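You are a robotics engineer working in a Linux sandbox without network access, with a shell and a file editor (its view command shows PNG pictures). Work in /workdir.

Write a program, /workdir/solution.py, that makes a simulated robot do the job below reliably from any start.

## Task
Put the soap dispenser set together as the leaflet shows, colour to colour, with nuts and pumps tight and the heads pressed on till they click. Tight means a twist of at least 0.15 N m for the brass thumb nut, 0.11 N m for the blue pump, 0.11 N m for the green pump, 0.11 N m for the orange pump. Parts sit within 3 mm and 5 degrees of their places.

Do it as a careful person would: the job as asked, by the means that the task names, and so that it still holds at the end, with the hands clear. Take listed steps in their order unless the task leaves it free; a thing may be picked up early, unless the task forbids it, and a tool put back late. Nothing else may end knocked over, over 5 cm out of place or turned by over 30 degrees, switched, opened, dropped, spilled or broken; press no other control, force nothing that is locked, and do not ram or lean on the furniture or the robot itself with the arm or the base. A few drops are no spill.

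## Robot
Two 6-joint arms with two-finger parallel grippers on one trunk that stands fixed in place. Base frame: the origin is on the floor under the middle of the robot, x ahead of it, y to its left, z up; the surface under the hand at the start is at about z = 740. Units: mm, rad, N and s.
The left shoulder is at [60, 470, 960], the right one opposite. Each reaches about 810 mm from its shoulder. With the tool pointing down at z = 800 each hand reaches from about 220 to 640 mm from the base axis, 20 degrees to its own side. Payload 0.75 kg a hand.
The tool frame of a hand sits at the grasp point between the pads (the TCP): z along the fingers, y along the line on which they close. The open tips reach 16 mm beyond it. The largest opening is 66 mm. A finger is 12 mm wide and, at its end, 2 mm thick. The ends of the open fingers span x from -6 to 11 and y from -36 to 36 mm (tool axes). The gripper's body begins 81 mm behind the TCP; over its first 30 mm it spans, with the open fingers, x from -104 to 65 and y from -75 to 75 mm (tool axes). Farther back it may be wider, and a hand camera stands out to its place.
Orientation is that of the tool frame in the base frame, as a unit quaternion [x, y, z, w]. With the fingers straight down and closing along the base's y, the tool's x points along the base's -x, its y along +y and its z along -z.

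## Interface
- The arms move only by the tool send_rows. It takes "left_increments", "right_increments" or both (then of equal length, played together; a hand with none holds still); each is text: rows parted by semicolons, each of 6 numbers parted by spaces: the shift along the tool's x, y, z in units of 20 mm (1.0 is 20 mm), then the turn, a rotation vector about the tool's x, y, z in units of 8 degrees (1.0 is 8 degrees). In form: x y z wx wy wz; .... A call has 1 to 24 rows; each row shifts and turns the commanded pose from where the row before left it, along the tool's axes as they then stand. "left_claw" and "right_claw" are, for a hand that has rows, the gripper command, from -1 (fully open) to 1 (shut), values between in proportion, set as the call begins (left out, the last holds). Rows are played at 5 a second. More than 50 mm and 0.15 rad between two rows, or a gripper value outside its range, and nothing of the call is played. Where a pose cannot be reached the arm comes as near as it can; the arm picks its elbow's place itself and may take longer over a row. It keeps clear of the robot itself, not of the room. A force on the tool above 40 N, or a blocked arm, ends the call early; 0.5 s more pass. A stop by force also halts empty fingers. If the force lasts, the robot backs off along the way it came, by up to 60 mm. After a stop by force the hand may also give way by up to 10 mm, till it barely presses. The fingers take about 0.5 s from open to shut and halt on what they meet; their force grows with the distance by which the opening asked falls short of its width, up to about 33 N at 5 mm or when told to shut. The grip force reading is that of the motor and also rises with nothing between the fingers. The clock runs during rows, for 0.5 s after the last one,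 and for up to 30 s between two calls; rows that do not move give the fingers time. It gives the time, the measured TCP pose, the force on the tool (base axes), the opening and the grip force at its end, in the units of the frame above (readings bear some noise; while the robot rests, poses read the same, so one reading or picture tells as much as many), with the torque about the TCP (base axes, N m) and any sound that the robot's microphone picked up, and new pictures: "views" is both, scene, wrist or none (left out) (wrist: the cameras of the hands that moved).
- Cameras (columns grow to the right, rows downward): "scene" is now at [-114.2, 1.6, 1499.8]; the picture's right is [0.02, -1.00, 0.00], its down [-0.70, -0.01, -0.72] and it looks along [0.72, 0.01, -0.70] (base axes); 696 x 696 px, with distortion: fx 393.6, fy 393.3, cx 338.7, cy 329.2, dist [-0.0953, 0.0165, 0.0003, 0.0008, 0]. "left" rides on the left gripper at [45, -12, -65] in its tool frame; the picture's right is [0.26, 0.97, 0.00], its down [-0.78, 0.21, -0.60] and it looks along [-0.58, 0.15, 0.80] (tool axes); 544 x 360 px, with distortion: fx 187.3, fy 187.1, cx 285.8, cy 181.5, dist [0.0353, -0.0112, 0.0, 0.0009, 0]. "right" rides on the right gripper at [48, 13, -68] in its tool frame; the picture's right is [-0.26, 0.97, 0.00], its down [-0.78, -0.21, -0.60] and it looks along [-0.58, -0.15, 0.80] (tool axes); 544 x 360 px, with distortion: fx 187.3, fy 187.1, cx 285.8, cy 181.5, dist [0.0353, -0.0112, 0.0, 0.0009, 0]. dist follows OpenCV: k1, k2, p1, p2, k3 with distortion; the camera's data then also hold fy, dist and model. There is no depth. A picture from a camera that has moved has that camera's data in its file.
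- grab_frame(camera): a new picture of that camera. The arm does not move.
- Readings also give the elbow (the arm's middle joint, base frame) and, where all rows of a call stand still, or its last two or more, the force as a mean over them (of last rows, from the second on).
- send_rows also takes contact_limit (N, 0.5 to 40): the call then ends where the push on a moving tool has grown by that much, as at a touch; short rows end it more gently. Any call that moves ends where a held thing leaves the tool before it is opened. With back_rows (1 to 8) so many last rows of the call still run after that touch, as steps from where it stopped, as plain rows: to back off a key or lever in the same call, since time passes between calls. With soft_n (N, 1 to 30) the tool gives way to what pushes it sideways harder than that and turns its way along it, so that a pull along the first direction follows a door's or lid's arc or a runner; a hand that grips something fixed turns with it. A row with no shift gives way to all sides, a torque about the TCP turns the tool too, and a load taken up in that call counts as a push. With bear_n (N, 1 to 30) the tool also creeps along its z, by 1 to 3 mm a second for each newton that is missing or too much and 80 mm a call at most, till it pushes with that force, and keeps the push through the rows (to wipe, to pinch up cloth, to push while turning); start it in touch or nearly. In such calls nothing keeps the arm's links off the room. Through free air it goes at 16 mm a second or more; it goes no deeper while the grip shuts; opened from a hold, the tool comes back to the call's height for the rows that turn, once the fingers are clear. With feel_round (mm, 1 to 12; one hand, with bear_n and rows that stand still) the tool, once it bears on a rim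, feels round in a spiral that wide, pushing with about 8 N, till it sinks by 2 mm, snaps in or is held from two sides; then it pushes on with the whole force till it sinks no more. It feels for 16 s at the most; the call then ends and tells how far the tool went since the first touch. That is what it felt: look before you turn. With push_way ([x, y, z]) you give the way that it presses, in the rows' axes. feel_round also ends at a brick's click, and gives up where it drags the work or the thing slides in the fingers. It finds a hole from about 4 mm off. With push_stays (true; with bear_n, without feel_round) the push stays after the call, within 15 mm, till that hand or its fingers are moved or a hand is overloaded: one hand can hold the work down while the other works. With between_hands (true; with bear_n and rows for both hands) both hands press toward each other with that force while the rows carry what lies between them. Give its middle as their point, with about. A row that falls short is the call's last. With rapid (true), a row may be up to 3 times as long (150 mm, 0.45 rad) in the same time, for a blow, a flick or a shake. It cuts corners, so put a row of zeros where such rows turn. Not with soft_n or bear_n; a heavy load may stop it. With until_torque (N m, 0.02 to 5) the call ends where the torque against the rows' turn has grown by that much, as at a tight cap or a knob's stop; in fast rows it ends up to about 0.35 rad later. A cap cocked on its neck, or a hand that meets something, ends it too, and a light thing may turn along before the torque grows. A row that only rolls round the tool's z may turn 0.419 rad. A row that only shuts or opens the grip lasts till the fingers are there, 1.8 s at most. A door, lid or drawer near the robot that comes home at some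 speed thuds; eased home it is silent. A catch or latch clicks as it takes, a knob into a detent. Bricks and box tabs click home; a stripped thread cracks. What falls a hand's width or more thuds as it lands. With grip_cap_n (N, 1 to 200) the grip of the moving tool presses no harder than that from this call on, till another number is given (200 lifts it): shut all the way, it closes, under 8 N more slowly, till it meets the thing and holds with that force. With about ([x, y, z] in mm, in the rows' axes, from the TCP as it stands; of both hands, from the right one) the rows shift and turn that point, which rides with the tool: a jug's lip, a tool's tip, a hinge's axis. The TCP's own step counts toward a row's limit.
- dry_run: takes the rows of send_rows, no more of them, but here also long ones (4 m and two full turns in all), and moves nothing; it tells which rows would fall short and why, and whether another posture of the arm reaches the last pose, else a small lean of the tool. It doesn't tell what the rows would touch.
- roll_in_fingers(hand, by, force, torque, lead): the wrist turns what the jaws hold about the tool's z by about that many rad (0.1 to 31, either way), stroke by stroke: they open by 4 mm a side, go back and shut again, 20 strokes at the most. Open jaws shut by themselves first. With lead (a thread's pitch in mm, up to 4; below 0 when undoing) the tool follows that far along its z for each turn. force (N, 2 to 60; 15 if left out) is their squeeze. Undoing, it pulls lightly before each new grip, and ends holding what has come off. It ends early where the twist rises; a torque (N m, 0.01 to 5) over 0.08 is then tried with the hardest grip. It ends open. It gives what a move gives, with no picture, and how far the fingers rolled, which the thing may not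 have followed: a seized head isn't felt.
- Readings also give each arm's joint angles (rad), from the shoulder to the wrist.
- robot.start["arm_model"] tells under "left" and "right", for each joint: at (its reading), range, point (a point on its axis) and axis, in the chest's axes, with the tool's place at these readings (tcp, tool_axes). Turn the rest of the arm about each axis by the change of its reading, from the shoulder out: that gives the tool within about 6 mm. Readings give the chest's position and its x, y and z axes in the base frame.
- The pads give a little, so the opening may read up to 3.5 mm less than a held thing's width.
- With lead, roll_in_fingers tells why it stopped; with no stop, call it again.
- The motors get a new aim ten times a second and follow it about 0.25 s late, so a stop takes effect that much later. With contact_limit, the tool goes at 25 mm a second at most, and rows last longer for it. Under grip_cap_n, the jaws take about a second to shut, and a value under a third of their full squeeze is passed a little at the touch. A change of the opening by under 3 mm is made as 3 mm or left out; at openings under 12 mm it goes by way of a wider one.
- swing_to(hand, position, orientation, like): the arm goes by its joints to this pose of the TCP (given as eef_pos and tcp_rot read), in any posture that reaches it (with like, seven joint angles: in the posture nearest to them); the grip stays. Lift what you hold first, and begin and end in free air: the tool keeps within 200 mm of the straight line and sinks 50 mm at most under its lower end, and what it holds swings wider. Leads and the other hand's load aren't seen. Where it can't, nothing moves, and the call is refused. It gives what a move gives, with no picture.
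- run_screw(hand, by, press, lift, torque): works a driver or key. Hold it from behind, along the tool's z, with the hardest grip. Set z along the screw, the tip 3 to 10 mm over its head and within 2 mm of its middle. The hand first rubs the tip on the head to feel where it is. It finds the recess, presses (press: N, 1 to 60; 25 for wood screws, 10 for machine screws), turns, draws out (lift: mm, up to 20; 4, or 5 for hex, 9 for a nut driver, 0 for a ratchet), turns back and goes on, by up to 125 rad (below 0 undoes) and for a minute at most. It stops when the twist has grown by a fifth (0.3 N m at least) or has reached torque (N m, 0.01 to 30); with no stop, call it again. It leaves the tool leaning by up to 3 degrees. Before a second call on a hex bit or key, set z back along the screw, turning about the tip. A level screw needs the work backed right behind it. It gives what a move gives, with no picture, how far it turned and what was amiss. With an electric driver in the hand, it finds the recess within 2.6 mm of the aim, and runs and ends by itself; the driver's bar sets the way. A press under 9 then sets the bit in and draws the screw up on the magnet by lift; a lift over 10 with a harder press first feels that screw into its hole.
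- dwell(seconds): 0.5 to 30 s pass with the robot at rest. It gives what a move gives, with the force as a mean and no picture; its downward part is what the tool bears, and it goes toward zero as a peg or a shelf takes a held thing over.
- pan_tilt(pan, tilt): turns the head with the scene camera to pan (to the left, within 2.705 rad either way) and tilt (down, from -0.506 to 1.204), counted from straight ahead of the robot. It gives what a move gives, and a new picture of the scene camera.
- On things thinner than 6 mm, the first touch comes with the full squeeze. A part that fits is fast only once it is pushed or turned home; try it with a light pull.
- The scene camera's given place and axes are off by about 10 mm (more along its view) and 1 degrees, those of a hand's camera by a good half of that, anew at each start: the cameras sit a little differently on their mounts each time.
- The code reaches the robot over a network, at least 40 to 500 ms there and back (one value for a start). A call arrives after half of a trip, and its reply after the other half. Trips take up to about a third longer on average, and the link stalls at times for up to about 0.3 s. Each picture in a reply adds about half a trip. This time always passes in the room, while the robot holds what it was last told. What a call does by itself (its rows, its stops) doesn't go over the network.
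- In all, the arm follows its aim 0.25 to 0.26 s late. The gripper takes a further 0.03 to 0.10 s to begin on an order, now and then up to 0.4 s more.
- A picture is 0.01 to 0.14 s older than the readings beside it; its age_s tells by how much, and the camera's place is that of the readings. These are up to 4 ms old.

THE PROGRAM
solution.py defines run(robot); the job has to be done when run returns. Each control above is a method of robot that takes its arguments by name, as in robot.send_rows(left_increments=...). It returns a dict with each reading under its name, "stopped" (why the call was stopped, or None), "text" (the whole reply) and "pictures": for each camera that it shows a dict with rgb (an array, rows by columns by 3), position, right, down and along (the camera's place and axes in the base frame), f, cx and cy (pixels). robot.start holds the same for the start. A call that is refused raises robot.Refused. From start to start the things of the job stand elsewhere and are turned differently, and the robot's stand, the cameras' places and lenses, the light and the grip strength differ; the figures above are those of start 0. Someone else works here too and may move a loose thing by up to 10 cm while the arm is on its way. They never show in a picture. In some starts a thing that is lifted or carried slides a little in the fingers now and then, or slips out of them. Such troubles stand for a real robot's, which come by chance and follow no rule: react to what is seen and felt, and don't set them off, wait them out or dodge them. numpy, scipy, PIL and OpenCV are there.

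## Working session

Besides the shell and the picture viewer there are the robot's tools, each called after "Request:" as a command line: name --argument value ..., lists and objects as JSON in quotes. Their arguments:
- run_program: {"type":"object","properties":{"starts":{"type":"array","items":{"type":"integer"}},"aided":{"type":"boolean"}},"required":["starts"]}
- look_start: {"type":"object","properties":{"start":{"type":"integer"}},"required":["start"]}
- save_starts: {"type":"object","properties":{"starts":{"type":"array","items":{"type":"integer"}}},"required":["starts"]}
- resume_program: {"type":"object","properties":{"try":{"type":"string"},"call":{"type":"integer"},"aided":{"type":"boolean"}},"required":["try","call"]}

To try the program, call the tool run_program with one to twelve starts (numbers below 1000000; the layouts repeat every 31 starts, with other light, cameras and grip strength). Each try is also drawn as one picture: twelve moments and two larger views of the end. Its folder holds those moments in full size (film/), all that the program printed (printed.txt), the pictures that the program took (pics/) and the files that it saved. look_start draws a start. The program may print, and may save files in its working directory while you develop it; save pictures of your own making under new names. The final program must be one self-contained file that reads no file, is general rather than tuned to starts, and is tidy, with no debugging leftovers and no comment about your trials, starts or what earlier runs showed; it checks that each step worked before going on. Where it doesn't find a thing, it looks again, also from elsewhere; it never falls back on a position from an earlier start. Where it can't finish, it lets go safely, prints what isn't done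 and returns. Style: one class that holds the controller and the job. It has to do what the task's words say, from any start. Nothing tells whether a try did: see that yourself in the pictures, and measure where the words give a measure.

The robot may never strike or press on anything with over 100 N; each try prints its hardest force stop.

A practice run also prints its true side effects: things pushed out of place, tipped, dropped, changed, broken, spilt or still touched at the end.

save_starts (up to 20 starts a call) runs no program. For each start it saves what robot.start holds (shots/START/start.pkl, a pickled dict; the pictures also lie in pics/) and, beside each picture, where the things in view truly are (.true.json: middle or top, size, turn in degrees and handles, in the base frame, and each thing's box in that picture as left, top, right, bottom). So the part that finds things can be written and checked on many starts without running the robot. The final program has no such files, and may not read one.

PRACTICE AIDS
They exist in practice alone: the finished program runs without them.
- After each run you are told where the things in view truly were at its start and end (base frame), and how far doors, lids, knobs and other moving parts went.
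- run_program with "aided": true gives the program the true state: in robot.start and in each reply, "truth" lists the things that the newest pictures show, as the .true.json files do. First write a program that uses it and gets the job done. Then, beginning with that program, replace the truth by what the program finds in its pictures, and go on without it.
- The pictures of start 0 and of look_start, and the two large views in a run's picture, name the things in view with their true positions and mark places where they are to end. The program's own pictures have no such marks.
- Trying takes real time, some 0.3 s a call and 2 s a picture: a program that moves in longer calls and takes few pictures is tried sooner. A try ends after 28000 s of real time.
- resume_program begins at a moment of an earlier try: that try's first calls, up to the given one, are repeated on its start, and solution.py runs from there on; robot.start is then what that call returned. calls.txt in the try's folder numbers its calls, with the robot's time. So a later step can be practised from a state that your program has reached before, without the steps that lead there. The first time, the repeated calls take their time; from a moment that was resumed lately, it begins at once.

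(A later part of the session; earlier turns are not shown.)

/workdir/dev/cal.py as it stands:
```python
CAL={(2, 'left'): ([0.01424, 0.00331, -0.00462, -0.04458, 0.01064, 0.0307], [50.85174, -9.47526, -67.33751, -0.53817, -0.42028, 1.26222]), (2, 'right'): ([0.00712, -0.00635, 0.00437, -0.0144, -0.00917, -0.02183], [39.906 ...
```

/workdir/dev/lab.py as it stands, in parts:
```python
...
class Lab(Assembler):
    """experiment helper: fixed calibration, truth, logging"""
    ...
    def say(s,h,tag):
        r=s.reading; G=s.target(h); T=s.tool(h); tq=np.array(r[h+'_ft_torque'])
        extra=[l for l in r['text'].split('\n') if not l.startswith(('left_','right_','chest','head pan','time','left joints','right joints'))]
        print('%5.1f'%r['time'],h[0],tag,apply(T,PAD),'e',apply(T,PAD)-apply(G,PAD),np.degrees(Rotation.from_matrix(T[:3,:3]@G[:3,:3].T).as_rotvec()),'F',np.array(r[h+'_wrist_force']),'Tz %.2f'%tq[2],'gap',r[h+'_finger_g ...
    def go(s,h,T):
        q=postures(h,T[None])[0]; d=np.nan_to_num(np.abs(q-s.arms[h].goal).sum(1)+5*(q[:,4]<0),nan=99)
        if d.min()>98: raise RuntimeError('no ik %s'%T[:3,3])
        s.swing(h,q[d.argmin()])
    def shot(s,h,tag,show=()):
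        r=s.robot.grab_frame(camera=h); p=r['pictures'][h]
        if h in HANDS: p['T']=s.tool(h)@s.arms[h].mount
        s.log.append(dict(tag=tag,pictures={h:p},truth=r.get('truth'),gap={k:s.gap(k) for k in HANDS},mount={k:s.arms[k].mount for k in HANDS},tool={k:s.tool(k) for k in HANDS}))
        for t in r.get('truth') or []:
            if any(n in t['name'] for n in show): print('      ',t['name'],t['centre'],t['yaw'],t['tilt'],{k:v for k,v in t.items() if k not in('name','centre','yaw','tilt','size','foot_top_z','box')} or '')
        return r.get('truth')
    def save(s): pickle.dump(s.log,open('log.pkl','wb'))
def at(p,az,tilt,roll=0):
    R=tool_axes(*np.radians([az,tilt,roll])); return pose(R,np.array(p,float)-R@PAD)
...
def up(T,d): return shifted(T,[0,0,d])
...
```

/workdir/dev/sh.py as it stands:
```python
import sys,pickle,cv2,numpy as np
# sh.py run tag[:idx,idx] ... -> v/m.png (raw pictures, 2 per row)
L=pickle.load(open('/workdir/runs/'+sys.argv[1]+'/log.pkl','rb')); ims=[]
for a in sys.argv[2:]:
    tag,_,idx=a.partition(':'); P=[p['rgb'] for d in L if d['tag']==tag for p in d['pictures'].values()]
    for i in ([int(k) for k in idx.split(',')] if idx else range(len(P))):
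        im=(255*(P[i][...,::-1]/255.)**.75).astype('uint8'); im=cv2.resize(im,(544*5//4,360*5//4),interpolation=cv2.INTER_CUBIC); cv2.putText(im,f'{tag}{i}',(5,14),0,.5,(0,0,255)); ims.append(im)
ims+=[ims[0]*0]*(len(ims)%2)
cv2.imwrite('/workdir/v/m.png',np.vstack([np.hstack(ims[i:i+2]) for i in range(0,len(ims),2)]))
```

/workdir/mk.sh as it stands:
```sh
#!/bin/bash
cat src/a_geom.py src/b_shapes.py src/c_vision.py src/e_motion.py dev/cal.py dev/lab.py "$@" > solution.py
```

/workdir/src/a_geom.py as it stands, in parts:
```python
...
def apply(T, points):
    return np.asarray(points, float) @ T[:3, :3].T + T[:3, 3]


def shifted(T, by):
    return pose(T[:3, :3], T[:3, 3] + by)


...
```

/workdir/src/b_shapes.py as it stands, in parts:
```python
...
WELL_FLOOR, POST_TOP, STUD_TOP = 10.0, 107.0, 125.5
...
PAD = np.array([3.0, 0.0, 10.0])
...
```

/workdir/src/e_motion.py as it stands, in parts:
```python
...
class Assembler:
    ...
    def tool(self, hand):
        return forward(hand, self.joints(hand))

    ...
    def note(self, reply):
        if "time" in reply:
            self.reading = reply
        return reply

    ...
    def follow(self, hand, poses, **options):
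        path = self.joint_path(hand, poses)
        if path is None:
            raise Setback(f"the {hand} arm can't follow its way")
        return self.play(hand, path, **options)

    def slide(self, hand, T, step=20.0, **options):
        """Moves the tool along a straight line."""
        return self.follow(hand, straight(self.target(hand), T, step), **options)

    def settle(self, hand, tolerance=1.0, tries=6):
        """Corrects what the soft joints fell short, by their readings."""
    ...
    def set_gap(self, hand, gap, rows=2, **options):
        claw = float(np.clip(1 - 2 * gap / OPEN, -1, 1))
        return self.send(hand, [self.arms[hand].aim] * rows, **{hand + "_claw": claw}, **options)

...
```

Request:
resume_program --try "014_start2" --call 84 --aided true

```text
start 2: the program crashed; ended at 229 s after 70 calls; force stops 0; side effects: ds nut0 is still touched; picture: runs/016_start2/film.png
truly, at the start (base frame, mm): neck bar middle [313.0, 50.0, 759.0], turned -90.0 degrees; blue dispenser bottle middle [396.0, 351.0, 800.0], turned 3.0 degrees; green dispenser bottle middle [271.0, 261.0, 800.0], turned -144.0 degrees; orange dispenser bottle middle [270.0, 388.0, 800.0], turned 152.0 degrees; brass thumb nut middle [453.0, 451.0, 748.0], turned -121.0 degrees; brass thumb nut middle [612.0, 96.0, 748.0], turned 17.0 degrees; blue pump middle [545.0, -73.0, 754.0], turned -104.0 degrees; blue pump head middle [264.0, -304.0, 751.0], turned -155.0 degrees; green pump middle [229.0, -151.0, 746.0], turned 72.0 degrees; green pump head middle [408.0, -236.0, 751.0], turned 3.0 degrees; orange pump middle [378.0, -113.0, 755.0], turned -130.0 degrees; orange pump head middle [386.0, 111.0, 751.0], turned -102.0 degrees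; pump holder middle [488.0, -270.0, 794.0], turned -90.0 degrees; peg board middle [348.0, -260.0, 752.0], turned -90.0 degrees; dispenser stand middle [468.0, 50.0, 803.0], turned -90.0 degrees; bar rest middle [313.0, 50.0, 748.0], turned -90.0 degrees
truly, at the end (base frame, mm): neck bar middle [467.0, 50.0, 850.0], turned -90.0 degrees; blue dispenser bottle middle [467.0, 135.0, 810.0], turned -89.0 degrees; green dispenser bottle middle [468.0, 49.0, 810.0], turned -91.0 degrees; orange dispenser bottle middle [468.0, -35.0, 810.0], turned 90.0 degrees; brass thumb nut middle [466.0, 193.0, 868.0], turned 86.0 degrees; brass thumb nut middle [612.0, 96.0, 748.0], turned 17.0 degrees; blue pump head middle [264.0, -304.0, 751.0], turned -155.0 degrees; green pump middle [229.0, -151.0, 746.0], turned 72.0 degrees; green pump head middle [408.0, -236.0, 751.0], turned 3.0 degrees; orange pump middle [378.0, -113.0, 755.0], turned -130.0 degrees; orange pump head middle [386.0, 111.0, 751.0], turned -102.0 degrees; dispenser stand middle [467.0, 50.0, 803.0], turned -90.0 degrees; bar rest middle [315.0, 50.0, 748.0], turned -90.0 degrees; leaflet middle [757.0, 50.0, 873.0], turned -90.0 degrees; peg board middle [348.0, -260.0, 752.0], turned -90.0 degrees; pump holder middle [488.0, -270.0, 794.0], turned -90.0 degrees
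.5 877.9] e [ 1.4 -0.6  5.9] [-0.2 -0.3 -0.2] F [ 0.5  0.7 13.7] Tz -0.07 gap 23.2 33.0 
       brass thumb nut [471.0, 196.0, 874.0] -124.0 0 
       brass thumb nut [612.0, 96.0, 748.0] 17.0 0 
183.0 l peck3 [470.  196.2 877.8] e [ 0.4 -0.   5.8] [-0.2 -0.4  0. ] F [ 4.3 -1.4 14.6] Tz -0.08 gap 23.2 33.1 
       brass thumb nut [469.0, 196.0, 874.0] -123.0 0 
       brass thumb nut [612.0, 96.0, 748.0] 17.0 0 
194.6 l peck2 [468.3 193.7 872.2] e [-0.8 -1.8  0.2] [-0.3 -0.2 -0.2] F [ 2.7 -1.5  4.4] Tz 0.00 gap 23.2 32.4 
       brass thumb nut [468.0, 193.0, 868.0] -124.0 0 
       brass thumb nut [612.0, 96.0, 748.0] 17.0 0 
206.2 l peck1 [469.4 194.6 877.9] e [0.8 0.  5.9] [-0.1 -0.2 -0.1] F [ 3.7 -2.3 14.2] Tz -0.02 gap 23.2 32.8 
       brass thumb nut [469.0, 194.0, 874.0] -124.0 0 
       brass thumb nut [612.0, 96.0, 748.0] 17.0 0 
213.7 l peck0 [468.1 193.4 876.7] e [ 0.1 -0.3  4.7] [-0.  -0.  -0.3] F [ 0.5 -1.  12.9] Tz -0.04 gap 23.2 33.3 
       brass thumb nut [467.0, 193.0, 873.0] -124.0 1 
       brass thumb nut [612.0, 96.0, 748.0] 17.0 0 
215.2 l push [468.1 193.4 876.4] e [ 0.1 -0.3  4.4] [-0.1 -0.2 -0.3] F [-5.1  2.1 13.1] Tz -0.02 gap 23.2 32.7 
217.9 l turn [466.2 192.2 875.8] e [-1.8 -1.6  3.8] [-0.2 -0.   0.3] F [ 2.4 -2.  13. ] Tz 0.02 gap 23.2 32.9 
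220.6 l turn [465.1 192.4 872.7] e [-2.9 -1.4  0.7] [0.1 0.1 0.2] F [ 1.8 -1.2 -0.1] Tz 0.08 gap 23.2 33.0 
223.2 l turn [464.3 193.  871.8] e [-3.7 -0.8 -0.2] [0.2 0.4 0.1] F [ 3.5 -3.7  2. ] Tz 0.06 gap 23.2 33.3 
225.8 l turn [464.  193.9 871.8] e [-4.   0.1 -0.2] [0.4 0.5 0.5] F [ 1.7 -2.5  3.3] Tz 0.08 gap 23.2 33.0 
228.5 l turn [463.4 194.8 871.6] e [-4.6  1.1 -0.4] [0.4 0.5 0.4] F [-4.3  1.9  0.1] Tz 0.06 gap 23.2 32.7 
Traceback (most recent call last):
  File "solution.py", line 763, in run
    V=turned_about(V,P,-np.radians(30)); x.slide(h,V,12); x.say(h,'turn')
                                         ~~~~~~~^^^^^^^^
  File "solution.py", line 674, in slide
    return self.follow(hand, straight(self.target(hand), T, step), **options)
           ~~~~~~~~~~~^^^^^^^^^^^^^^^^^^^^^^^^^^^^^^^^^^^^^^^^^^^^^^^^^^^^^^^
  File "solution.py", line 669, in follow
    raise Setback(f"the {hand} arm can't follow its way")
<run_path>.Setback: the left arm can't follow its way
```

```bash
cd /workdir && grep -v "612.0, 96" runs/016_start2/printed.txt | head -24
```

```text
       brass thumb nut [453.0, 451.0, 748.0] -121.0 0 
144.9 l at [453.  450.6 752.6] e [ 0.  -0.4  0.1] [-0.1  0.1  0.2] F [ 4.4 -0.5 -2.4] Tz -0.05 gap 45.4 0.0 
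146.6 l shut [452.2 450.2 752.4] e [-0.8 -0.8 -0.1] [-0.2  0.2  0.1] F [ 6.4  0.4 -0.1] Tz -0.09 gap 23.3 33.1 
149.5 l lift [452.7 450.7 930.9] e [-0.3 -0.3 -1.6] [-0.1  0.3 -0.1] F [ 1.6  0.7 -6. ] Tz 0.02 gap 23.3 32.9 
       brass thumb nut [452.0, 450.0, 927.0] -123.0 0 
162.0 l over [468.  191.8 881.7] e [-0.  -1.2  0.7] [-0.3 -0.   0.1] F [-0.6 -0.3  0.3] Tz 0.06 gap 23.3 33.3 
       brass thumb nut [468.0, 191.0, 878.0] -123.0 1 
[-0.   0.8  0. ]
172.4 l peck4 [471.7 196.5 877.9] e [ 1.4 -0.6  5.9] [-0.2 -0.3 -0.2] F [ 0.5  0.7 13.7] Tz -0.07 gap 23.2 33.0 
       brass thumb nut [471.0, 196.0, 874.0] -124.0 0 
183.0 l peck3 [470.  196.2 877.8] e [ 0.4 -0.   5.8] [-0.2 -0.4  0. ] F [ 4.3 -1.4 14.6] Tz -0.08 gap 23.2 33.1 
       brass thumb nut [469.0, 196.0, 874.0] -123.0 0 
194.6 l peck2 [468.3 193.7 872.2] e [-0.8 -1.8  0.2] [-0.3 -0.2 -0.2] F [ 2.7 -1.5  4.4] Tz 0.00 gap 23.2 32.4 
       brass thumb nut [468.0, 193.0, 868.0] -124.0 0 
206.2 l peck1 [469.4 194.6 877.9] e [0.8 0.  5.9] [-0.1 -0.2 -0.1] F [ 3.7 -2.3 14.2] Tz -0.02 gap 23.2 32.8 
       brass thumb nut [469.0, 194.0, 874.0] -124.0 0 
213.7 l peck0 [468.1 193.4 876.7] e [ 0.1 -0.3  4.7] [-0.  -0.  -0.3] F [ 0.5 -1.  12.9] Tz -0.04 gap 23.2 33.3 
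       brass thumb nut [467.0, 193.0, 873.0] -124.0 1 
215.2 l push [468.1 193.4 876.4] e [ 0.1 -0.3  4.4] [-0.1 -0.2 -0.3] F [-5.1  2.1 13.1] Tz -0.02 gap 23.2 32.7 
217.9 l turn [466.2 192.2 875.8] e [-1.8 -1.6  3.8] [-0.2 -0.   0.3] F [ 2.4 -2.  13. ] Tz 0.02 gap 23.2 32.9 
220.6 l turn [465.1 192.4 872.7] e [-2.9 -1.4  0.7] [0.1 0.1 0.2] F [ 1.8 -1.2 -0.1] Tz 0.08 gap 23.2 33.0 
223.2 l turn [464.3 193.  871.8] e [-3.7 -0.8 -0.2] [0.2 0.4 0.1] F [ 3.5 -3.7  2. ] Tz 0.06 gap 23.2 33.3 
225.8 l turn [464.  193.9 871.8] e [-4.   0.1 -0.2] [0.4 0.5 0.5] F [ 1.7 -2.5  3.3] Tz 0.08 gap 23.2 33.0 
228.5 l turn [463.4 194.8 871.6] e [-4.6  1.1 -0.4] [0.4 0.5 0.4] F [-4.3  1.9  0.1] Tz 0.06 gap 23.2 32.7 
```

```bash
cd /workdir && tail -2 runs/016_start2/calls.txt; (cd dev; python3 sh.py 016_start2 nut0 nut1 nut2 nut3:2); cat > dev/e12.py <<'E'
def run(robot):
    x=Lab(robot,2); h=L
    try:
        x.say(h,'start')
        x.set_gap(h,40); x.say(h,'open');  x.shot(h,'nut4',['nut','stand'])
        V=at([466.5,193,905],-35,0); x.go(h,up(x.tool(h),30)); x.go(h,V); t=x.shot(h,'nut4',['nut','stand'])
        c=[np.array(k['centre']) for k in t if 'nut' in k['name'] and k['centre'][2]>800][0]
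        x.slide(h,at(c+[0,0,4],-35,0),8); x.settle(h); x.say(h,'at')
        for k in range(3):
            r=robot.roll_in_fingers(hand=h,by=9,force=10,torque=0.2,lead=1.0); x.note(r); x.say(h,'rolled'); x.shot(h,'nut5',['nut','stand'])
    finally: x.save()
E
./mk.sh dev/e12.py
```

```text
153 225.8 s send_rows
154 228.5 s send_rows
```

View /workdir/v/m.png

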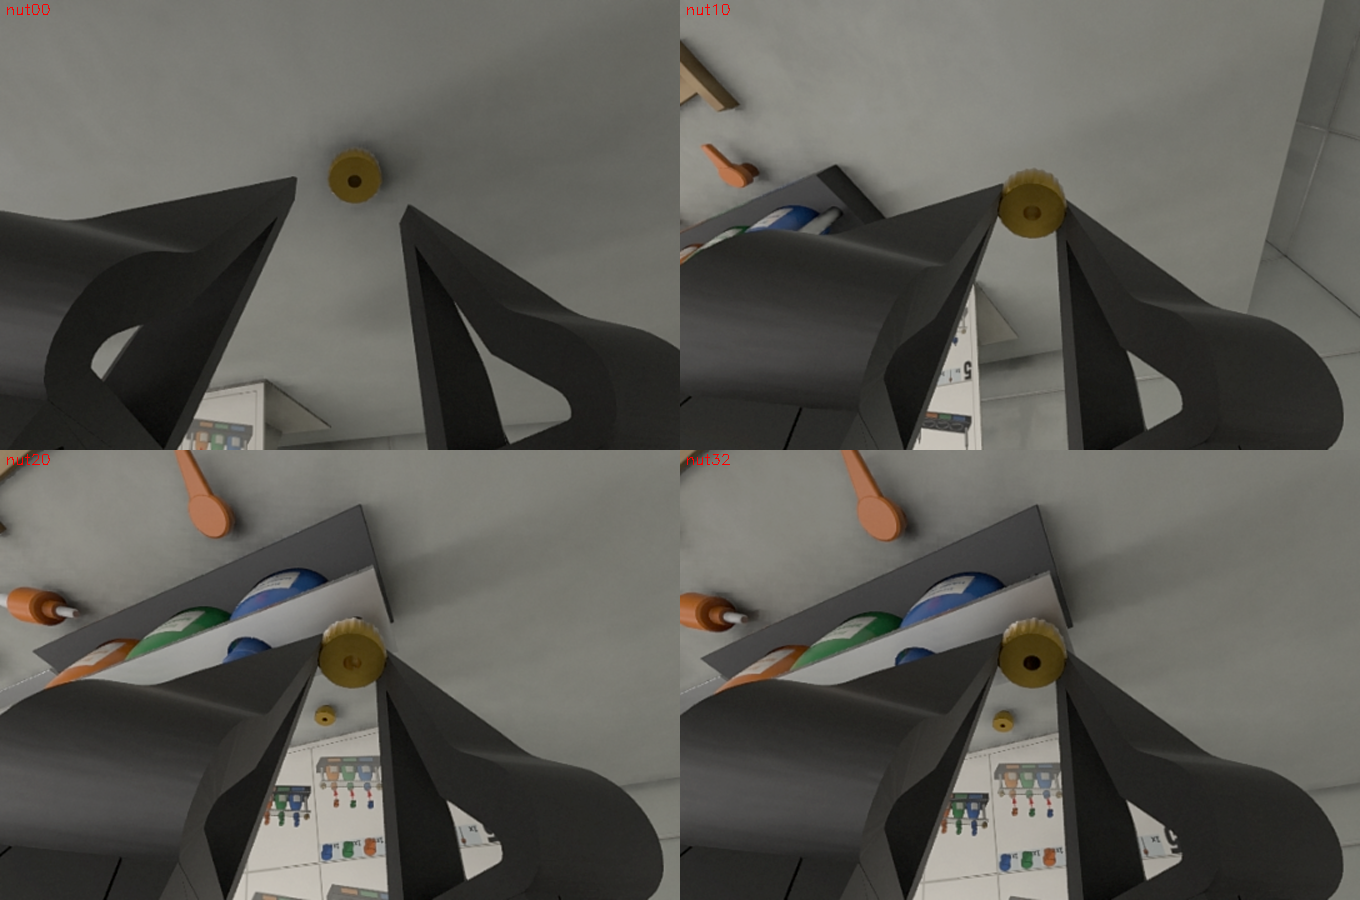

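Request:
resume_program --try "016_start2" --call 154 --aided true

```text
start 2: the program ran to its end; ended at 371 s after 13 calls; force stops 0; side effects: ds bar is still touched; picture: runs/017_start2/film.png
truly, at the start (base frame, mm): neck bar middle [313.0, 50.0, 759.0], turned -90.0 degrees; blue dispenser bottle middle [396.0, 351.0, 800.0], turned 3.0 degrees; green dispenser bottle middle [271.0, 261.0, 800.0], turned -144.0 degrees; orange dispenser bottle middle [270.0, 388.0, 800.0], turned 152.0 degrees; brass thumb nut middle [453.0, 451.0, 748.0], turned -121.0 degrees; brass thumb nut middle [612.0, 96.0, 748.0], turned 17.0 degrees; blue pump middle [545.0, -73.0, 754.0], turned -104.0 degrees; blue pump head middle [264.0, -304.0, 751.0], turned -155.0 degrees; green pump middle [229.0, -151.0, 746.0], turned 72.0 degrees; green pump head middle [408.0, -236.0, 751.0], turned 3.0 degrees; orange pump middle [378.0, -113.0, 755.0], turned -130.0 degrees; orange pump head middle [386.0, 111.0, 751.0], turned -102.0 degrees; pump holder middle [488.0, -270.0, 794.0], turned -90.0 degrees; peg board middle [348.0, -260.0, 752.0], turned -90.0 degrees; dispenser stand middle [468.0, 50.0, 803.0], turned -90.0 degrees; bar rest middle [313.0, 50.0, 748.0], turned -90.0 degrees
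truly, at the end (base frame, mm): neck bar middle [468.0, 49.0, 851.0], turned -90.0 degrees; blue dispenser bottle middle [467.0, 135.0, 810.0], turned -89.0 degrees; green dispenser bottle middle [468.0, 49.0, 810.0], turned -91.0 degrees; orange dispenser bottle middle [468.0, -35.0, 810.0], turned 90.0 degrees; brass thumb nut middle [467.0, 193.0, 867.0], turned -70.0 degrees; brass thumb nut middle [612.0, 96.0, 748.0], turned 17.0 degrees; blue pump middle [545.0, -73.0, 754.0], turned -104.0 degrees; blue pump head middle [264.0, -304.0, 751.0], turned -155.0 degrees; green pump middle [229.0, -151.0, 746.0], turned 72.0 degrees; green pump head middle [408.0, -236.0, 751.0], turned 3.0 degrees; orange pump middle [378.0, -113.0, 755.0], turned -130.0 degrees; orange pump head middle [386.0, 111.0, 751.0], turned -102.0 degrees; dispenser stand middle [467.0, 50.0, 803.0], turned -90.0 degrees; bar rest middle [315.0, 50.0, 748.0], turned -90.0 degrees; leaflet middle [757.0, 50.0, 873.0], turned -90.0 degrees; peg board middle [348.0, -260.0, 752.0], turned -90.0 degrees
228.5 l start [463.7 194.9 871.6] e [0. 0. 0.] [0. 0. 0.] F [-3.6  2.1  0.3] Tz 0.07 gap 23.2 33.5 
230.0 l open [465.1 194.6 871.7] e [ 1.4 -0.4  0.1] [-0.2 -0.3 -0.6] F [ 0.4 -0.5 -0.5] Tz -0.01 gap 40.1 0.1 
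       brass thumb nut [466.0, 193.0, 868.0] 86.0 0 
       brass thumb nut [612.0, 96.0, 748.0] 17.0 0 
       dispenser stand [467.0, 50.0, 803.0] -90.0 0 
       brass thumb nut [466.0, 193.0, 868.0] 86.0 0 
       brass thumb nut [612.0, 96.0, 748.0] 17.0 0 
       dispenser stand [467.0, 50.0, 803.0] -90.0 0 
238.1 l at [466.6 193.1 872.3] e [0.6 0.1 0.3] [ 0.1 -0.1 -0. ] F [-10.2   6.8  -1.1] Tz -0.04 gap 40.1 0.0 
270.5 l rolled [460.4 197.7 864. ] e [-5.6  4.7 -8. ] [   1.     1.8 -173.9] F [-1.8  2.5  0.1] Tz 0.03 gap 25.2 7.9 the arm has no room for the strokes fingers rolled: 2.67 strokes: 5 stopped: the arm has no room for the strokes
       brass thumb nut [467.0, 193.0, 867.0] -48.0 0 
       brass thumb nut [612.0, 96.0, 748.0] 17.0 0 
       dispenser stand [467.0, 50.0, 803.0] -90.0 0 
319.7 l rolled [455.1 195.4 861.9] e [-10.9   2.4 -10.1] [   0.3    0.9 -147.4] F [ 5.2 -6.2  5.5] Tz 0.05 gap 21.4 18.4 the arm has no room for the strokes fingers rolled: 0.227 strokes: 3 stopped: the arm has no room for the strokes
       brass thumb nut [467.0, 193.0, 867.0] -68.0 0 
       brass thumb nut [612.0, 96.0, 748.0] 17.0 0 
       dispenser stand [467.0, 50.0, 803.0] -90.0 0 
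370.4 l rolled [453.5 199.1 857.5] e [-12.5   6.1 -14.5] [  1.5  -0.5 -36.5] F [ 0.4 -0.2  1.2] Tz 0.04 gap 65.8 0.0 the force on the tool changed by as much as was asked; the commanded pose is now the measured one stopped: the force on the tool changed by as much as was asked; the commanded pose is now the measured one fingers rolled: 0.105 strokes: 1
       brass thumb nut [467.0, 193.0, 867.0] -70.0 0 
       brass thumb nut [612.0, 96.0, 748.0] 17.0 0 
       dispenser stand [467.0, 50.0, 803.0] -90.0 0
```

```bash
cd /workdir
cat > dev/e12.py <<'E'
def run(robot):
    x=Lab(robot,2); h=L
    try:
        x.set_gap(h,40); x.go(h,up(x.tool(h),30))
        c=np.array([466.5,193,872.]); hi,lo=-35+140,-35-140
        x.go(h,at(c+[0,0,30],hi,0)); x.slide(h,at(c,hi,0),8)
        for k in range(10):
            x.settle(h); x.set_gap(h,0,3,grip_cap_n=15); x.say(h,'shut')
            stop=False
            for a,b in ((hi,hi-70),(hi-70,hi-140),(hi-140,hi-210),(hi-210,lo)):
                x.follow(h,[at(c,az,0) for az in np.linspace(a,b,10)[1:]]); 
                if k in(0,1) or abs(x.reading[h+'_ft_torque'][2])>.1: x.say(h,'  turn')
                if x.reading[h+'_ft_torque'][2]>.2: stop=True; break
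            x.set_gap(h,36); t=x.shot(h,'nut5'); n=[q for q in t if 'nut' in q['name'] and q['centre'][2]>800][0]; print(k,n['centre'],n['yaw'],[q['centre'] for q in t if 'stand' in q['name']])
            if stop: break
            c=np.array(n['centre'])+[0,0,4]
            x.follow(h,[at(c,az,0) for az in np.linspace(lo,hi,36)[1:]])
    finally: x.save()
E
./mk.sh dev/e12.py
```

```text
(no output)
```

Request:
resume_program --try "016_start2" --call 154 --aided true

```text
start 2: the program ran to its end; ended at 429 s after 87 calls; force stops 0; side effects: none; picture: runs/018_start2/film.png
truly, at the start (base frame, mm): neck bar middle [313.0, 50.0, 759.0], turned -90.0 degrees; blue dispenser bottle middle [396.0, 351.0, 800.0], turned 3.0 degrees; green dispenser bottle middle [271.0, 261.0, 800.0], turned -144.0 degrees; orange dispenser bottle middle [270.0, 388.0, 800.0], turned 152.0 degrees; brass thumb nut middle [453.0, 451.0, 748.0], turned -121.0 degrees; brass thumb nut middle [612.0, 96.0, 748.0], turned 17.0 degrees; blue pump middle [545.0, -73.0, 754.0], turned -104.0 degrees; blue pump head middle [264.0, -304.0, 751.0], turned -155.0 degrees; green pump middle [229.0, -151.0, 746.0], turned 72.0 degrees; green pump head middle [408.0, -236.0, 751.0], turned 3.0 degrees; orange pump middle [378.0, -113.0, 755.0], turned -130.0 degrees; orange pump head middle [386.0, 111.0, 751.0], turned -102.0 degrees; pump holder middle [488.0, -270.0, 794.0], turned -90.0 degrees; peg board middle [348.0, -260.0, 752.0], turned -90.0 degrees; dispenser stand middle [468.0, 50.0, 803.0], turned -90.0 degrees; bar rest middle [313.0, 50.0, 748.0], turned -90.0 degrees
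truly, at the end (base frame, mm): neck bar middle [468.0, 50.0, 850.0], turned -90.0 degrees; blue dispenser bottle middle [469.0, 134.0, 810.0], turned -90.0 degrees; green dispenser bottle middle [469.0, 49.0, 810.0], turned -91.0 degrees; orange dispenser bottle middle [469.0, -35.0, 810.0], turned 90.0 degrees; brass thumb nut middle [469.0, 193.0, 862.0], turned 169.0 degrees; brass thumb nut middle [612.0, 96.0, 748.0], turned 17.0 degrees; blue pump head middle [264.0, -304.0, 751.0], turned -155.0 degrees; green pump middle [229.0, -151.0, 746.0], turned 72.0 degrees; green pump head middle [408.0, -236.0, 751.0], turned 3.0 degrees; orange pump middle [378.0, -113.0, 755.0], turned -130.0 degrees; orange pump head middle [386.0, 111.0, 751.0], turned -102.0 degrees; dispenser stand middle [469.0, 50.0, 803.0], turned -90.0 degrees; bar rest middle [315.0, 50.0, 748.0], turned -90.0 degrees; leaflet middle [757.0, 50.0, 873.0], turned -90.0 degrees; peg board middle [348.0, -260.0, 752.0], turned -90.0 degrees; pump holder middle [488.0, -270.0, 794.0], turned -90.0 degrees
242.9 l shut [466.2 191.4 874. ] e [-0.3 -1.6  2. ] [-0.1 -0.1 -0.2] F [-0.9 -0.3  0.1] Tz 0.01 gap 25.3 12.9 
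245.5 l   turn [462.6 192.6 873.6] e [-3.9 -0.4  1.6] [0.4 0.6 0. ] F [-12.4   7.7   3.9] Tz 0.06 gap 25.3 12.6 
248.7 l   turn [465.8 194.7 873.1] e [-0.7  1.7  1.1] [0.3 0.4 0.2] F [-11.1   8.9   3.5] Tz 0.07 gap 23.6 16.1 
251.3 l   turn [465.8 194.6 872.9] e [-0.7  1.6  0.9] [0.2 0.2 0.6] F [ 5.7 -3.9  1. ] Tz 0.07 gap 23.6 15.8 
254.0 l   turn [465.6 195.  872.6] e [-0.9  2.   0.6] [0.2 0.2 0.6] F [ 1.4 -2.1  0.4] Tz 0.13 gap 23.6 16.0 
0 [467.0, 193.0, 867.0] -175.0 [[467.0, 50.0, 803.0]]
272.0 l shut [466.4 192.4 870.4] e [-0.6 -0.6 -0.6] [ 0.1  0.1 -0.3] F [-5.7  3.8  2.5] Tz -0.03 gap 24.2 15.9 
274.7 l   turn [463.6 193.3 870.3] e [-3.4  0.3 -0.7] [0.3 0.5 0.1] F [-13.3   8.1  -0.6] Tz 0.08 gap 23.6 13.5 
277.3 l   turn [464.2 196.3 870.1] e [-2.8  3.3 -0.9] [0.8 0.7 0.1] F [-17.6  12.2   1.5] Tz 0.06 gap 23.6 13.9 
280.0 l   turn [466.9 197.1 869.5] e [-0.1  4.1 -1.5] [0.7 0.3 0.5] F [ 7.5 -4.1 -0.7] Tz 0.04 gap 23.5 13.5 
282.6 l   turn [468.4 195.  869.6] e [ 1.4  2.  -1.4] [0.2 0.  0.4] F [12.3 -9.4 -2.5] Tz 0.08 gap 23.5 13.4 
1 [467.0, 193.0, 866.0] -85.0 [[468.0, 50.0, 803.0]]
296.4 l shut [466.6 192.4 870. ] e [-0.4 -0.6  0. ] [-0.3 -0.1  0.3] F [11.8 -8.   0.3] Tz -0.03 gap 24.8 12.6 
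299.0 l   turn [464.5 193.8 870.8] e [-2.5  0.8  0.8] [0.1 0.7 0.7] F [-13.6   9.8   2.1] Tz 0.12 gap 23.6 12.6 
2 [467.0, 193.0, 865.0] 5.0 [[468.0, 50.0, 803.0]]
320.9 l shut [466.2 193.6 868.7] e [-0.8  0.6 -0.3] [ 0.2 -0.1 -0.2] F [ 14.4 -10.2   0.1] Tz -0.07 gap 24.6 12.9 
3 [467.0, 193.0, 865.0] 96.0 [[468.0, 50.0, 803.0]]
346.5 l shut [467.  191.5 867.9] e [ 0.  -1.5 -1.1] [ 0.   0.1 -0.1] F [0.6 0.  4.9] Tz -0.04 gap 23.8 15.8 
4 [468.0, 193.0, 864.0] -175.0 [[468.0, 50.0, 803.0]]
369.8 l shut [467.1 191.5 867.2] e [-0.9 -1.5 -0.8] [ 0.   0.1 -0.3] F [ 8.2 -6.   0. ] Tz 0.01 gap 24.0 12.2 
5 [468.0, 193.0, 863.0] -85.0 [[468.0, 50.0, 803.0]]
395.3 l shut [467.5 193.2 866.4] e [-0.5  0.2 -0.6] [ 0.1  0.1 -0.1] F [ 8.9 -5.3  0.5] Tz -0.01 gap 24.7 13.0 
6 [468.0, 193.0, 862.0] 6.0 [[468.0, 50.0, 803.0]]
418.8 l shut [468.  192.5 865.9] e [ 0.  -0.5 -0.1] [-0.2  0.1  0.1] F [12.8 -7.2  0.4] Tz -0.09 gap 24.6 12.8 
426.8 l   turn [468.1 196.1 866.1] e [0.1 3.1 0.1] [0.4 0.5 2.3] F [ 8.5 -3.9  0.2] Tz 0.32 gap 23.8 13.6 
7 [469.0, 193.0, 862.0] 169.0 [[469.0, 50.0, 803.0]]
```

```bash
cd /workdir && head -22 runs/018_start2/printed.txt; tail -1 runs/018_start2/calls.txt
```

```text
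242.9 l shut [466.2 191.4 874. ] e [-0.3 -1.6  2. ] [-0.1 -0.1 -0.2] F [-0.9 -0.3  0.1] Tz 0.01 gap 25.3 12.9 
245.5 l   turn [462.6 192.6 873.6] e [-3.9 -0.4  1.6] [0.4 0.6 0. ] F [-12.4   7.7   3.9] Tz 0.06 gap 25.3 12.6 
248.7 l   turn [465.8 194.7 873.1] e [-0.7  1.7  1.1] [0.3 0.4 0.2] F [-11.1   8.9   3.5] Tz 0.07 gap 23.6 16.1 
251.3 l   turn [465.8 194.6 872.9] e [-0.7  1.6  0.9] [0.2 0.2 0.6] F [ 5.7 -3.9  1. ] Tz 0.07 gap 23.6 15.8 
254.0 l   turn [465.6 195.  872.6] e [-0.9  2.   0.6] [0.2 0.2 0.6] F [ 1.4 -2.1  0.4] Tz 0.13 gap 23.6 16.0 
0 [467.0, 193.0, 867.0] -175.0 [[467.0, 50.0, 803.0]]
272.0 l shut [466.4 192.4 870.4] e [-0.6 -0.6 -0.6] [ 0.1  0.1 -0.3] F [-5.7  3.8  2.5] Tz -0.03 gap 24.2 15.9 
274.7 l   turn [463.6 193.3 870.3] e [-3.4  0.3 -0.7] [0.3 0.5 0.1] F [-13.3   8.1  -0.6] Tz 0.08 gap 23.6 13.5 
277.3 l   turn [464.2 196.3 870.1] e [-2.8  3.3 -0.9] [0.8 0.7 0.1] F [-17.6  12.2   1.5] Tz 0.06 gap 23.6 13.9 
280.0 l   turn [466.9 197.1 869.5] e [-0.1  4.1 -1.5] [0.7 0.3 0.5] F [ 7.5 -4.1 -0.7] Tz 0.04 gap 23.5 13.5 
282.6 l   turn [468.4 195.  869.6] e [ 1.4  2.  -1.4] [0.2 0.  0.4] F [12.3 -9.4 -2.5] Tz 0.08 gap 23.5 13.4 
1 [467.0, 193.0, 866.0] -85.0 [[468.0, 50.0, 803.0]]
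296.4 l shut [466.6 192.4 870. ] e [-0.4 -0.6  0. ] [-0.3 -0.1  0.3] F [11.8 -8.   0.3] Tz -0.03 gap 24.8 12.6 
299.0 l   turn [464.5 193.8 870.8] e [-2.5  0.8  0.8] [0.1 0.7 0.7] F [-13.6   9.8   2.1] Tz 0.12 gap 23.6 12.6 
2 [467.0, 193.0, 865.0] 5.0 [[468.0, 50.0, 803.0]]
320.9 l shut [466.2 193.6 868.7] e [-0.8  0.6 -0.3] [ 0.2 -0.1 -0.2] F [ 14.4 -10.2   0.1] Tz -0.07 gap 24.6 12.9 
3 [467.0, 193.0, 865.0] 96.0 [[468.0, 50.0, 803.0]]
346.5 l shut [467.  191.5 867.9] e [ 0.  -1.5 -1.1] [ 0.   0.1 -0.1] F [0.6 0.  4.9] Tz -0.04 gap 23.8 15.8 
4 [468.0, 193.0, 864.0] -175.0 [[468.0, 50.0, 803.0]]
369.8 l shut [467.1 191.5 867.2] e [-0.9 -1.5 -0.8] [ 0.   0.1 -0.3] F [ 8.2 -6.   0. ] Tz 0.01 gap 24.0 12.2 
5 [468.0, 193.0, 863.0] -85.0 [[468.0, 50.0, 803.0]]
395.3 l shut [467.5 193.2 866.4] e [-0.5  0.2 -0.6] [ 0.1  0.1 -0.1] F [ 8.9 -5.3  0.5] Tz -0.01 gap 24.7 13.0 
241 428.7 s grab_frame
```

```bash
cd /workdir
cat > dev/e13.py <<'E'
def where(x,h,name,zmin=800,tag='s'):
    t=x.shot(h,tag); n=[q for q in t if name in q['name'] and q['centre'][2]>zmin]; st=[(q['centre'][:2],q['yaw']) for q in t if 'stand' in q['name']]
    n=min(n,key=lambda q:np.linalg.norm(q['centre']-apply(x.tool(h),PAD))); return np.array(n['centre']),n['yaw'],n['tilt'],st
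def run(robot):
    x=Lab(robot,2); h=L; d=np.array([-1.5,1.5,0])
    try:
        x.go(h,up(x.tool(h),80)); tilt=45
        G=at(np.array([612,96,740+12.])+d,-20,tilt); x.go(h,up(G,190)); x.set_gap(h,45); x.slide(h,up(G,30)); x.slide(h,G); x.settle(h); x.say(h,'at'); x.set_gap(h,0,3,grip_cap_n=200); x.say(h,'shut')
        x.slide(h,up(G,190)); print(where(x,h,'nut',tag='n1'))
        W=at(np.array([469,-93,865.5+12+3])+d,-54,tilt); x.go(h,up(W,50)); x.slide(h,W,8); x.settle(h,.7); x.say(h,'over'); c=where(x,h,'nut',tag='n2'); print(c)
        W=shifted(W,np.r_[(np.array([469,-93,0])-c[0]+apply(x.tool(h),PAD)-apply(W,PAD))[:2],0])
        for k in range(10):
            x.slide(h,W,4); x.settle(h,.7); x.slide(h,up(W,-7),1.5); x.say(h,'peck'); print(where(x,h,'nut',tag='n3'))
            if apply(x.tool(h),PAD)[2]<apply(W,PAD)[2]-5: break
        x.slide(h,up(W,-13),1.5); x.say(h,'down'); print(where(x,h,'nut',tag='n3'))
        c=apply(x.tool(h),PAD); hi,lo=-54+38,-54-33
        x.follow(h,[at(c,az,tilt) for az in np.linspace(-54,lo,6)[1:]]); x.say(h,'turn'); x.set_gap(h,36)
        for k in range(40):
            x.follow(h,[at(c,az,tilt) for az in np.linspace(lo,hi,10)[1:]]); x.settle(h,1.2,2); x.set_gap(h,0,3,grip_cap_n=12)
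            if k%6==0: x.say(h,'shut')
            x.follow(h,[at(c,az,tilt) for az in np.linspace(hi,lo,13)[1:]]); tz=x.reading[h+'_ft_torque']@x.tool(h)[:3,2]; x.say(h,'turn tool-z %.2f'%tz)
            x.set_gap(h,36); n=where(x,h,'nut',tag='n4')
            if k%3==0 or n[0][2]<863: print(k,n)
            c=n[0]+d+[0,0,3.5]
            if tz<-.18 or tz>.18: break
    finally: x.save()
E
./mk.sh dev/e13.py
```

```text
(no output)
```

Request:
resume_program --try "018_start2" --call 241 --aided true

```text
start 2: the program ran to its end; ended at 923 s after 266 calls; force stops 0; side effects: none; picture: runs/019_start2/film.png
truly, at the start (base frame, mm): neck bar middle [313.0, 50.0, 759.0], turned -90.0 degrees; blue dispenser bottle middle [396.0, 351.0, 800.0], turned 3.0 degrees; green dispenser bottle middle [271.0, 261.0, 800.0], turned -144.0 degrees; orange dispenser bottle middle [270.0, 388.0, 800.0], turned 152.0 degrees; brass thumb nut middle [453.0, 451.0, 748.0], turned -121.0 degrees; brass thumb nut middle [612.0, 96.0, 748.0], turned 17.0 degrees; blue pump middle [545.0, -73.0, 754.0], turned -104.0 degrees; blue pump head middle [264.0, -304.0, 751.0], turned -155.0 degrees; green pump middle [229.0, -151.0, 746.0], turned 72.0 degrees; green pump head middle [408.0, -236.0, 751.0], turned 3.0 degrees; orange pump middle [378.0, -113.0, 755.0], turned -130.0 degrees; orange pump head middle [386.0, 111.0, 751.0], turned -102.0 degrees; pump holder middle [488.0, -270.0, 794.0], turned -90.0 degrees; peg board middle [348.0, -260.0, 752.0], turned -90.0 degrees; dispenser stand middle [468.0, 50.0, 803.0], turned -90.0 degrees; bar rest middle [313.0, 50.0, 748.0], turned -90.0 degrees
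truly, at the end (base frame, mm): neck bar middle [452.0, 52.0, 850.0], turned -96.0 degrees; blue dispenser bottle middle [461.0, 136.0, 810.0], turned -94.0 degrees; green dispenser bottle middle [453.0, 51.0, 810.0], turned -96.0 degrees; orange dispenser bottle middle [446.0, -33.0, 810.0], turned 85.0 degrees; brass thumb nut middle [467.0, 194.0, 862.0], turned 164.0 degrees; brass thumb nut middle [439.0, -90.0, 862.0], turned -27.0 degrees; blue pump head middle [264.0, -304.0, 751.0], turned -155.0 degrees; green pump middle [229.0, -151.0, 746.0], turned 72.0 degrees; green pump head middle [408.0, -236.0, 751.0], turned 3.0 degrees; orange pump middle [368.0, -112.0, 755.0], turned 160.0 degrees; orange pump head middle [386.0, 111.0, 751.0], turned -102.0 degrees; dispenser stand middle [453.0, 52.0, 803.0], turned -96.0 degrees; pump holder middle [488.0, -270.0, 794.0], turned -90.0 degrees; bar rest middle [315.0, 50.0, 748.0], turned -90.0 degrees; peg board middle [348.0, -260.0, 752.0], turned -90.0 degrees; leaflet middle [757.0, 50.0, 873.0], turned -90.0 degrees
l-z 0.07 [451.4 -92.5 865.8] e [-1.1 -1.  -0.7] [-0.3 -0.3 -0.1] F [-10.3   8.2   0.8] Tz 0.18 gap 23.8 9.7 
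28 (array([453., -93., 862.]), 138.0, 0, [([460.0, 50.0], -93.0)])
808.3 l turn tool-z 0.10 [451.2 -92.5 864.9] e [-0.3 -1.  -0.6] [ 0.  -0.3 -0.2] F [-11.9  10.2   1.3] Tz 0.16 gap 25.4 9.8 
29 (array([453., -93., 862.]), 66.0, 0, [([460.0, 50.0], -93.0)])
815.4 l shut [452.5 -91.4 866. ] e [1.  0.1 0.5] [ 0.2 -0.1  0.4] F [-7.9 13.7  2.5] Tz 0.01 gap 23.8 9.9 
818.8 l turn tool-z 0.16 [450.4 -92.3 865.3] e [-1.1 -0.8 -0.2] [ 0.  -0.4 -0.5] F [-12.1  12.3   2. ] Tz 0.11 gap 23.8 9.6 
30 (array([452., -93., 862.]), 3.0, 0, [([460.0, 50.0], -93.0)])
829.4 l turn tool-z -0.02 [450.6 -92.5 864.9] e [ 0.1 -1.  -0.6] [-0.1  0.4  0. ] F [-11.4  10.5   1.4] Tz 0.25 gap 25.4 12.3 
31 (array([452., -93., 862.]), -20.0, 0, [([460.0, 50.0], -93.0)])
840.1 l turn tool-z -0.15 [ 438.6 -100.5  865.4] e [-11.9  -9.   -0.1] [-0.2  0.4 -1.3] F [-12.7   8.8  -0.8] Tz 0.34 gap 22.6 9.8 
32 (array([440., -91., 862.]), -26.0, 0, [([453.0, 52.0], -95.0)])
852.8 l turn tool-z -0.15 [438.1 -87.4 862.8] e [-0.4  2.1 -2.7] [0.3 1.  0.2] F [-10.9  10.4   0.5] Tz 0.31 gap 25.2 12.9 
33 (array([440., -91., 862.]), -26.0, 0, [([453.0, 52.0], -95.0)])
865.5 l turn tool-z -0.06 [438.  -88.3 863.7] e [-0.5  1.2 -1.8] [0.5 1.1 0.2] F [-5.2  6.7  1.9] Tz -0.08 gap 25.1 13.8 
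34 (array([440., -91., 862.]), -26.0, 0, [([453.0, 52.0], -96.0)])
876.0 l turn tool-z -0.17 [438.  -89.4 865.2] e [-0.5  0.1 -0.3] [0.1 0.9 0.2] F [-11.1  11.    2.1] Tz 0.32 gap 25.2 13.1 
35 (array([440., -91., 862.]), -27.0, 0, [([453.0, 52.0], -96.0)])
883.9 l shut [438.7 -89.2 866.8] e [0.2 0.3 1.3] [ 0.1 -0.1  0.3] F [ 0.9 -5.6  4.5] Tz 0.14 gap 25.0 10.1 
887.6 l turn tool-z -0.02 [438.1 -89.9 865.7] e [-0.4 -0.4  0.2] [-0.   0.7  0.1] F [-11.3  10.6   2.4] Tz 0.27 gap 25.1 12.3 
36 (array([440., -91., 862.]), -27.0, 0, [([453.0, 52.0], -96.0)])
898.1 l turn tool-z -0.09 [437.8 -89.  865.1] e [-0.7  0.5 -0.4] [0.2 0.9 0.4] F [-11.1   9.9   1.4] Tz 0.35 gap 25.1 13.2 
37 (array([440., -91., 862.]), -27.0, 0, [([453.0, 52.0], -96.0)])
908.8 l turn tool-z -0.04 [437.9 -88.9 865. ] e [-0.6  0.6 -0.5] [0.3 0.8 0.1] F [-11.1  11.1   2.1] Tz 0.27 gap 25.1 13.0 
38 (array([440., -91., 862.]), -27.0, 0, [([453.0, 52.0], -96.0)])
920.5 l turn tool-z -0.11 [438.  -88.1 862.9] e [-0.5  1.4 -2.6] [0.4 1.1 0.3] F [-9.4  9.2  0.9] Tz 0.20 gap 25.1 12.8 
39 (array([439., -90., 862.]), -27.0, 0, [([453.0, 52.0], -96.0)])
```

```bash
cd /workdir && head -40 runs/019_start2/printed.txt; tail -1 runs/019_start2/calls.txt
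```

```text
444.7 l at [615.1 100.2 755.6] e [4.6 2.7 3.6] [-0.2 -0.4  0.4] F [2.1 0.  6.8] Tz 0.03 gap 44.6 0.1  the left wrist leant on something, up to 15 N
446.4 l shut [615.3 100.1 755.9] e [4.8 2.6 3.9] [-0.1 -0.4  0.1] F [ 0.   2.6 10.3] Tz -0.02 gap 23.2 33.2  the left wrist leant on something, up to 16 N
(array([600.,  89., 915.]), 22.0, 3, [([468.0, 50.0], -90.0)])
456.6 l over [467.4 -92.  881. ] e [-0.1 -0.5  0.5] [-0.1  0.  -0. ] F [ 6.6 -8.4  1.5] Tz -0.02 gap 23.2 33.1 
(array([467., -90., 874.]), -11.0, 1, [([468.0, 50.0], -90.0)])
466.5 l peck [469.  -94.6 874.8] e [-0.4  0.4  1.3] [-0.3  0.1  0. ] F [ 1.5 -0.7  3.5] Tz 0.00 gap 23.2 33.4 
(array([468., -93., 868.]), -11.0, 0, [([468.0, 50.0], -90.0)])
468.7 l down [469.2 -94.7 874.7] e [-0.2  0.2  7.2] [-0.3 -0.  -0.1] F [-6.1  7.2  8.8] Tz -0.03 gap 23.2 33.1 
(array([468., -93., 868.]), -11.0, 0, [([468.0, 50.0], -90.0)])
471.3 l turn [466.5 -95.2 874.6] e [-2.7 -0.5 -0. ] [-0.1 -0.1 -0.5] F [-14.2  13.1  -0.1] Tz 0.10 gap 23.2 33.0 
479.7 l shut [472.4 -93.3 875.1] e [3.2 1.4 0.5] [-0.3 -0.3  0.2] F [ 5.  -7.2 -0.5] Tz -0.04 gap 24.5 9.2 
483.0 l turn tool-z 0.09 [466.7 -96.2 875. ] e [-2.5 -1.5  0.3] [-0.  -0.3 -0.4] F [-12.7  10.4   0.4] Tz 0.15 gap 23.9 10.5 
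0 (array([468., -93., 868.]), -128.0, 0, [([468.0, 50.0], -90.0)])
494.2 l turn tool-z 0.08 [466.4 -91.5 871.9] e [-0.1 -0.   0.4] [ 0.1 -0.2 -0.4] F [-12.3   9.4   0.8] Tz 0.17 gap 25.4 10.5 
504.5 l turn tool-z 0.14 [465.1 -91.9 869.2] e [-1.4 -0.4 -1.3] [-0.2 -0.2 -0.3] F [-11.3   9.8   0.4] Tz 0.13 gap 23.8 9.9 
516.9 l turn tool-z 0.07 [464.9 -91.7 867.4] e [-0.6 -0.2 -3.1] [-0.1 -0.6 -0.3] F [-11.1   9.9   0.1] Tz 0.16 gap 25.4 10.3 
3 (array([467., -93., 867.]), 21.0, 0, [([468.0, 50.0], -90.0)])
526.9 l turn tool-z 0.05 [465.  -93.  870.4] e [-0.5 -1.5 -0.1] [-0.2 -0.6 -0.2] F [-12.3   9.7   0.3] Tz 0.19 gap 23.8 9.9 
539.1 l turn tool-z 0.10 [465.  -92.1 870.1] e [-0.5 -0.6 -0.4] [ 0.1 -0.2 -0.2] F [-12.3  10.5   1.8] Tz 0.15 gap 25.4 9.8 
548.1 l shut [464.3 -91.6 867.5] e [-1.2 -0.1 -3. ] [ 0.1  0.2 -0. ] F [  7.6 -15.4  -0.2] Tz 0.11 gap 24.7 9.8 
551.4 l turn tool-z 0.07 [464.4 -92.1 867. ] e [-1.1 -0.6 -3.5] [ 0.2 -0.3 -0.1] F [-11.3   8.7  -0.2] Tz 0.18 gap 23.8 9.7 
6 (array([466., -93., 867.]), -177.0, 0, [([467.0, 50.0], -90.0)])
563.8 l turn tool-z 0.14 [464.4 -90.6 867.8] e [-0.1  0.9 -2.7] [-0.1 -0.2 -0.5] F [-12.3  12.9   0.9] Tz 0.15 gap 25.4 9.8 
574.9 l turn tool-z 0.08 [462.1 -92.3 866.9] e [-2.4 -0.8 -2.6] [ 0.3 -0.4 -0.3] F [-11.2   9.4  -0.3] Tz 0.17 gap 23.8 9.5 
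587.3 l turn tool-z 0.10 [460.2 -93.5 869.9] e [-2.3 -2.   0.4] [-0.2 -0.5 -0.2] F [-13.   11.4   0.5] Tz 0.12 gap 25.3 10.2 
9 (array([462., -93., 866.]), -27.0, 0, [([465.0, 50.0], -91.0)])
598.8 l turn tool-z 0.08 [459.5 -91.9 867.5] e [-1.  -0.4 -2. ] [-0.  -0.3 -0.3] F [-12.   11.1  -0.7] Tz 0.17 gap 23.8 9.6 
609.2 l turn tool-z 0.10 [459.5 -91.7 871.2] e [ 0.  -0.2  1.7] [ 0.1 -0.3 -0.3] F [-12.2  12.1   0.5] Tz 0.14 gap 25.4 10.0 
618.5 l shut [459.7 -91.5 868.5] e [ 0.2  0.  -1. ] [-0.3  0.1  0.1] F [-1.6  1.4  0.8] Tz -0.04 gap 25.0 9.4 
621.7 l turn tool-z 0.09 [459.6 -90.1 867.7] e [ 0.1  1.4 -1.8] [-0.1 -0.2 -0.1] F [-12.5  11.5   0.5] Tz 0.16 gap 23.8 9.6 
12 (array([461., -93., 865.]), 138.0, 0, [([465.0, 50.0], -91.0)])
631.9 l turn tool-z 0.13 [459.1 -92.  868.3] e [-0.4 -0.5 -0.2] [-0.  -0.1 -0.3] F [-11.4   9.8  -0.5] Tz 0.10 gap 25.4 9.5 
642.0 l turn tool-z 0.08 [459.1 -92.1 868.5] e [-0.4 -0.6 -0. ] [-0.  -0.2 -0.4] F [-12.3  10.4   0.5] Tz 0.15 gap 23.8 10.4 
652.4 l turn tool-z 0.04 [459.2 -92.7 868.4] e [-0.3 -1.2 -0.1] [-0.1 -0.1 -0.3] F [-9.1  7.9  0.7] Tz 0.19 gap 25.4 10.1 
15 (array([461., -93., 865.]), -70.0, 0, [([464.0, 50.0], -91.0)])
662.8 l turn tool-z 0.08 [458.8 -93.  868.8] e [-0.7 -1.5  0.3] [-0.2 -0.1 -0.4] F [-11.4  10.    0.4] Tz 0.16 gap 23.8 9.9 
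675.2 l turn tool-z 0.10 [458.3 -89.6 865.4] e [-0.2  1.9 -3.1] [ 0.1 -0.1 -0.3] F [-10.3   8.9  -0.2] Tz 0.18 gap 25.4 9.7 
684.2 l shut [457.2 -90.9 865.1] e [-1.3  0.6 -2.4] [0.1 0.4 0.1] F [ 0.5  3.8 -0.5] Tz -0.17 gap 24.8 9.7 
687.4 l turn tool-z 0.08 [457.2 -91.2 865. ] e [-1.3  0.3 -2.5] [-0.  -0.1 -0.4] F [-11.3   9.9  -0.3] Tz 0.14 gap 23.8 10.3 
18 (array([459., -93., 864.]), 93.0, 0, [([463.0, 50.0], -92.0)])
507 922.3 s grab_frame
```

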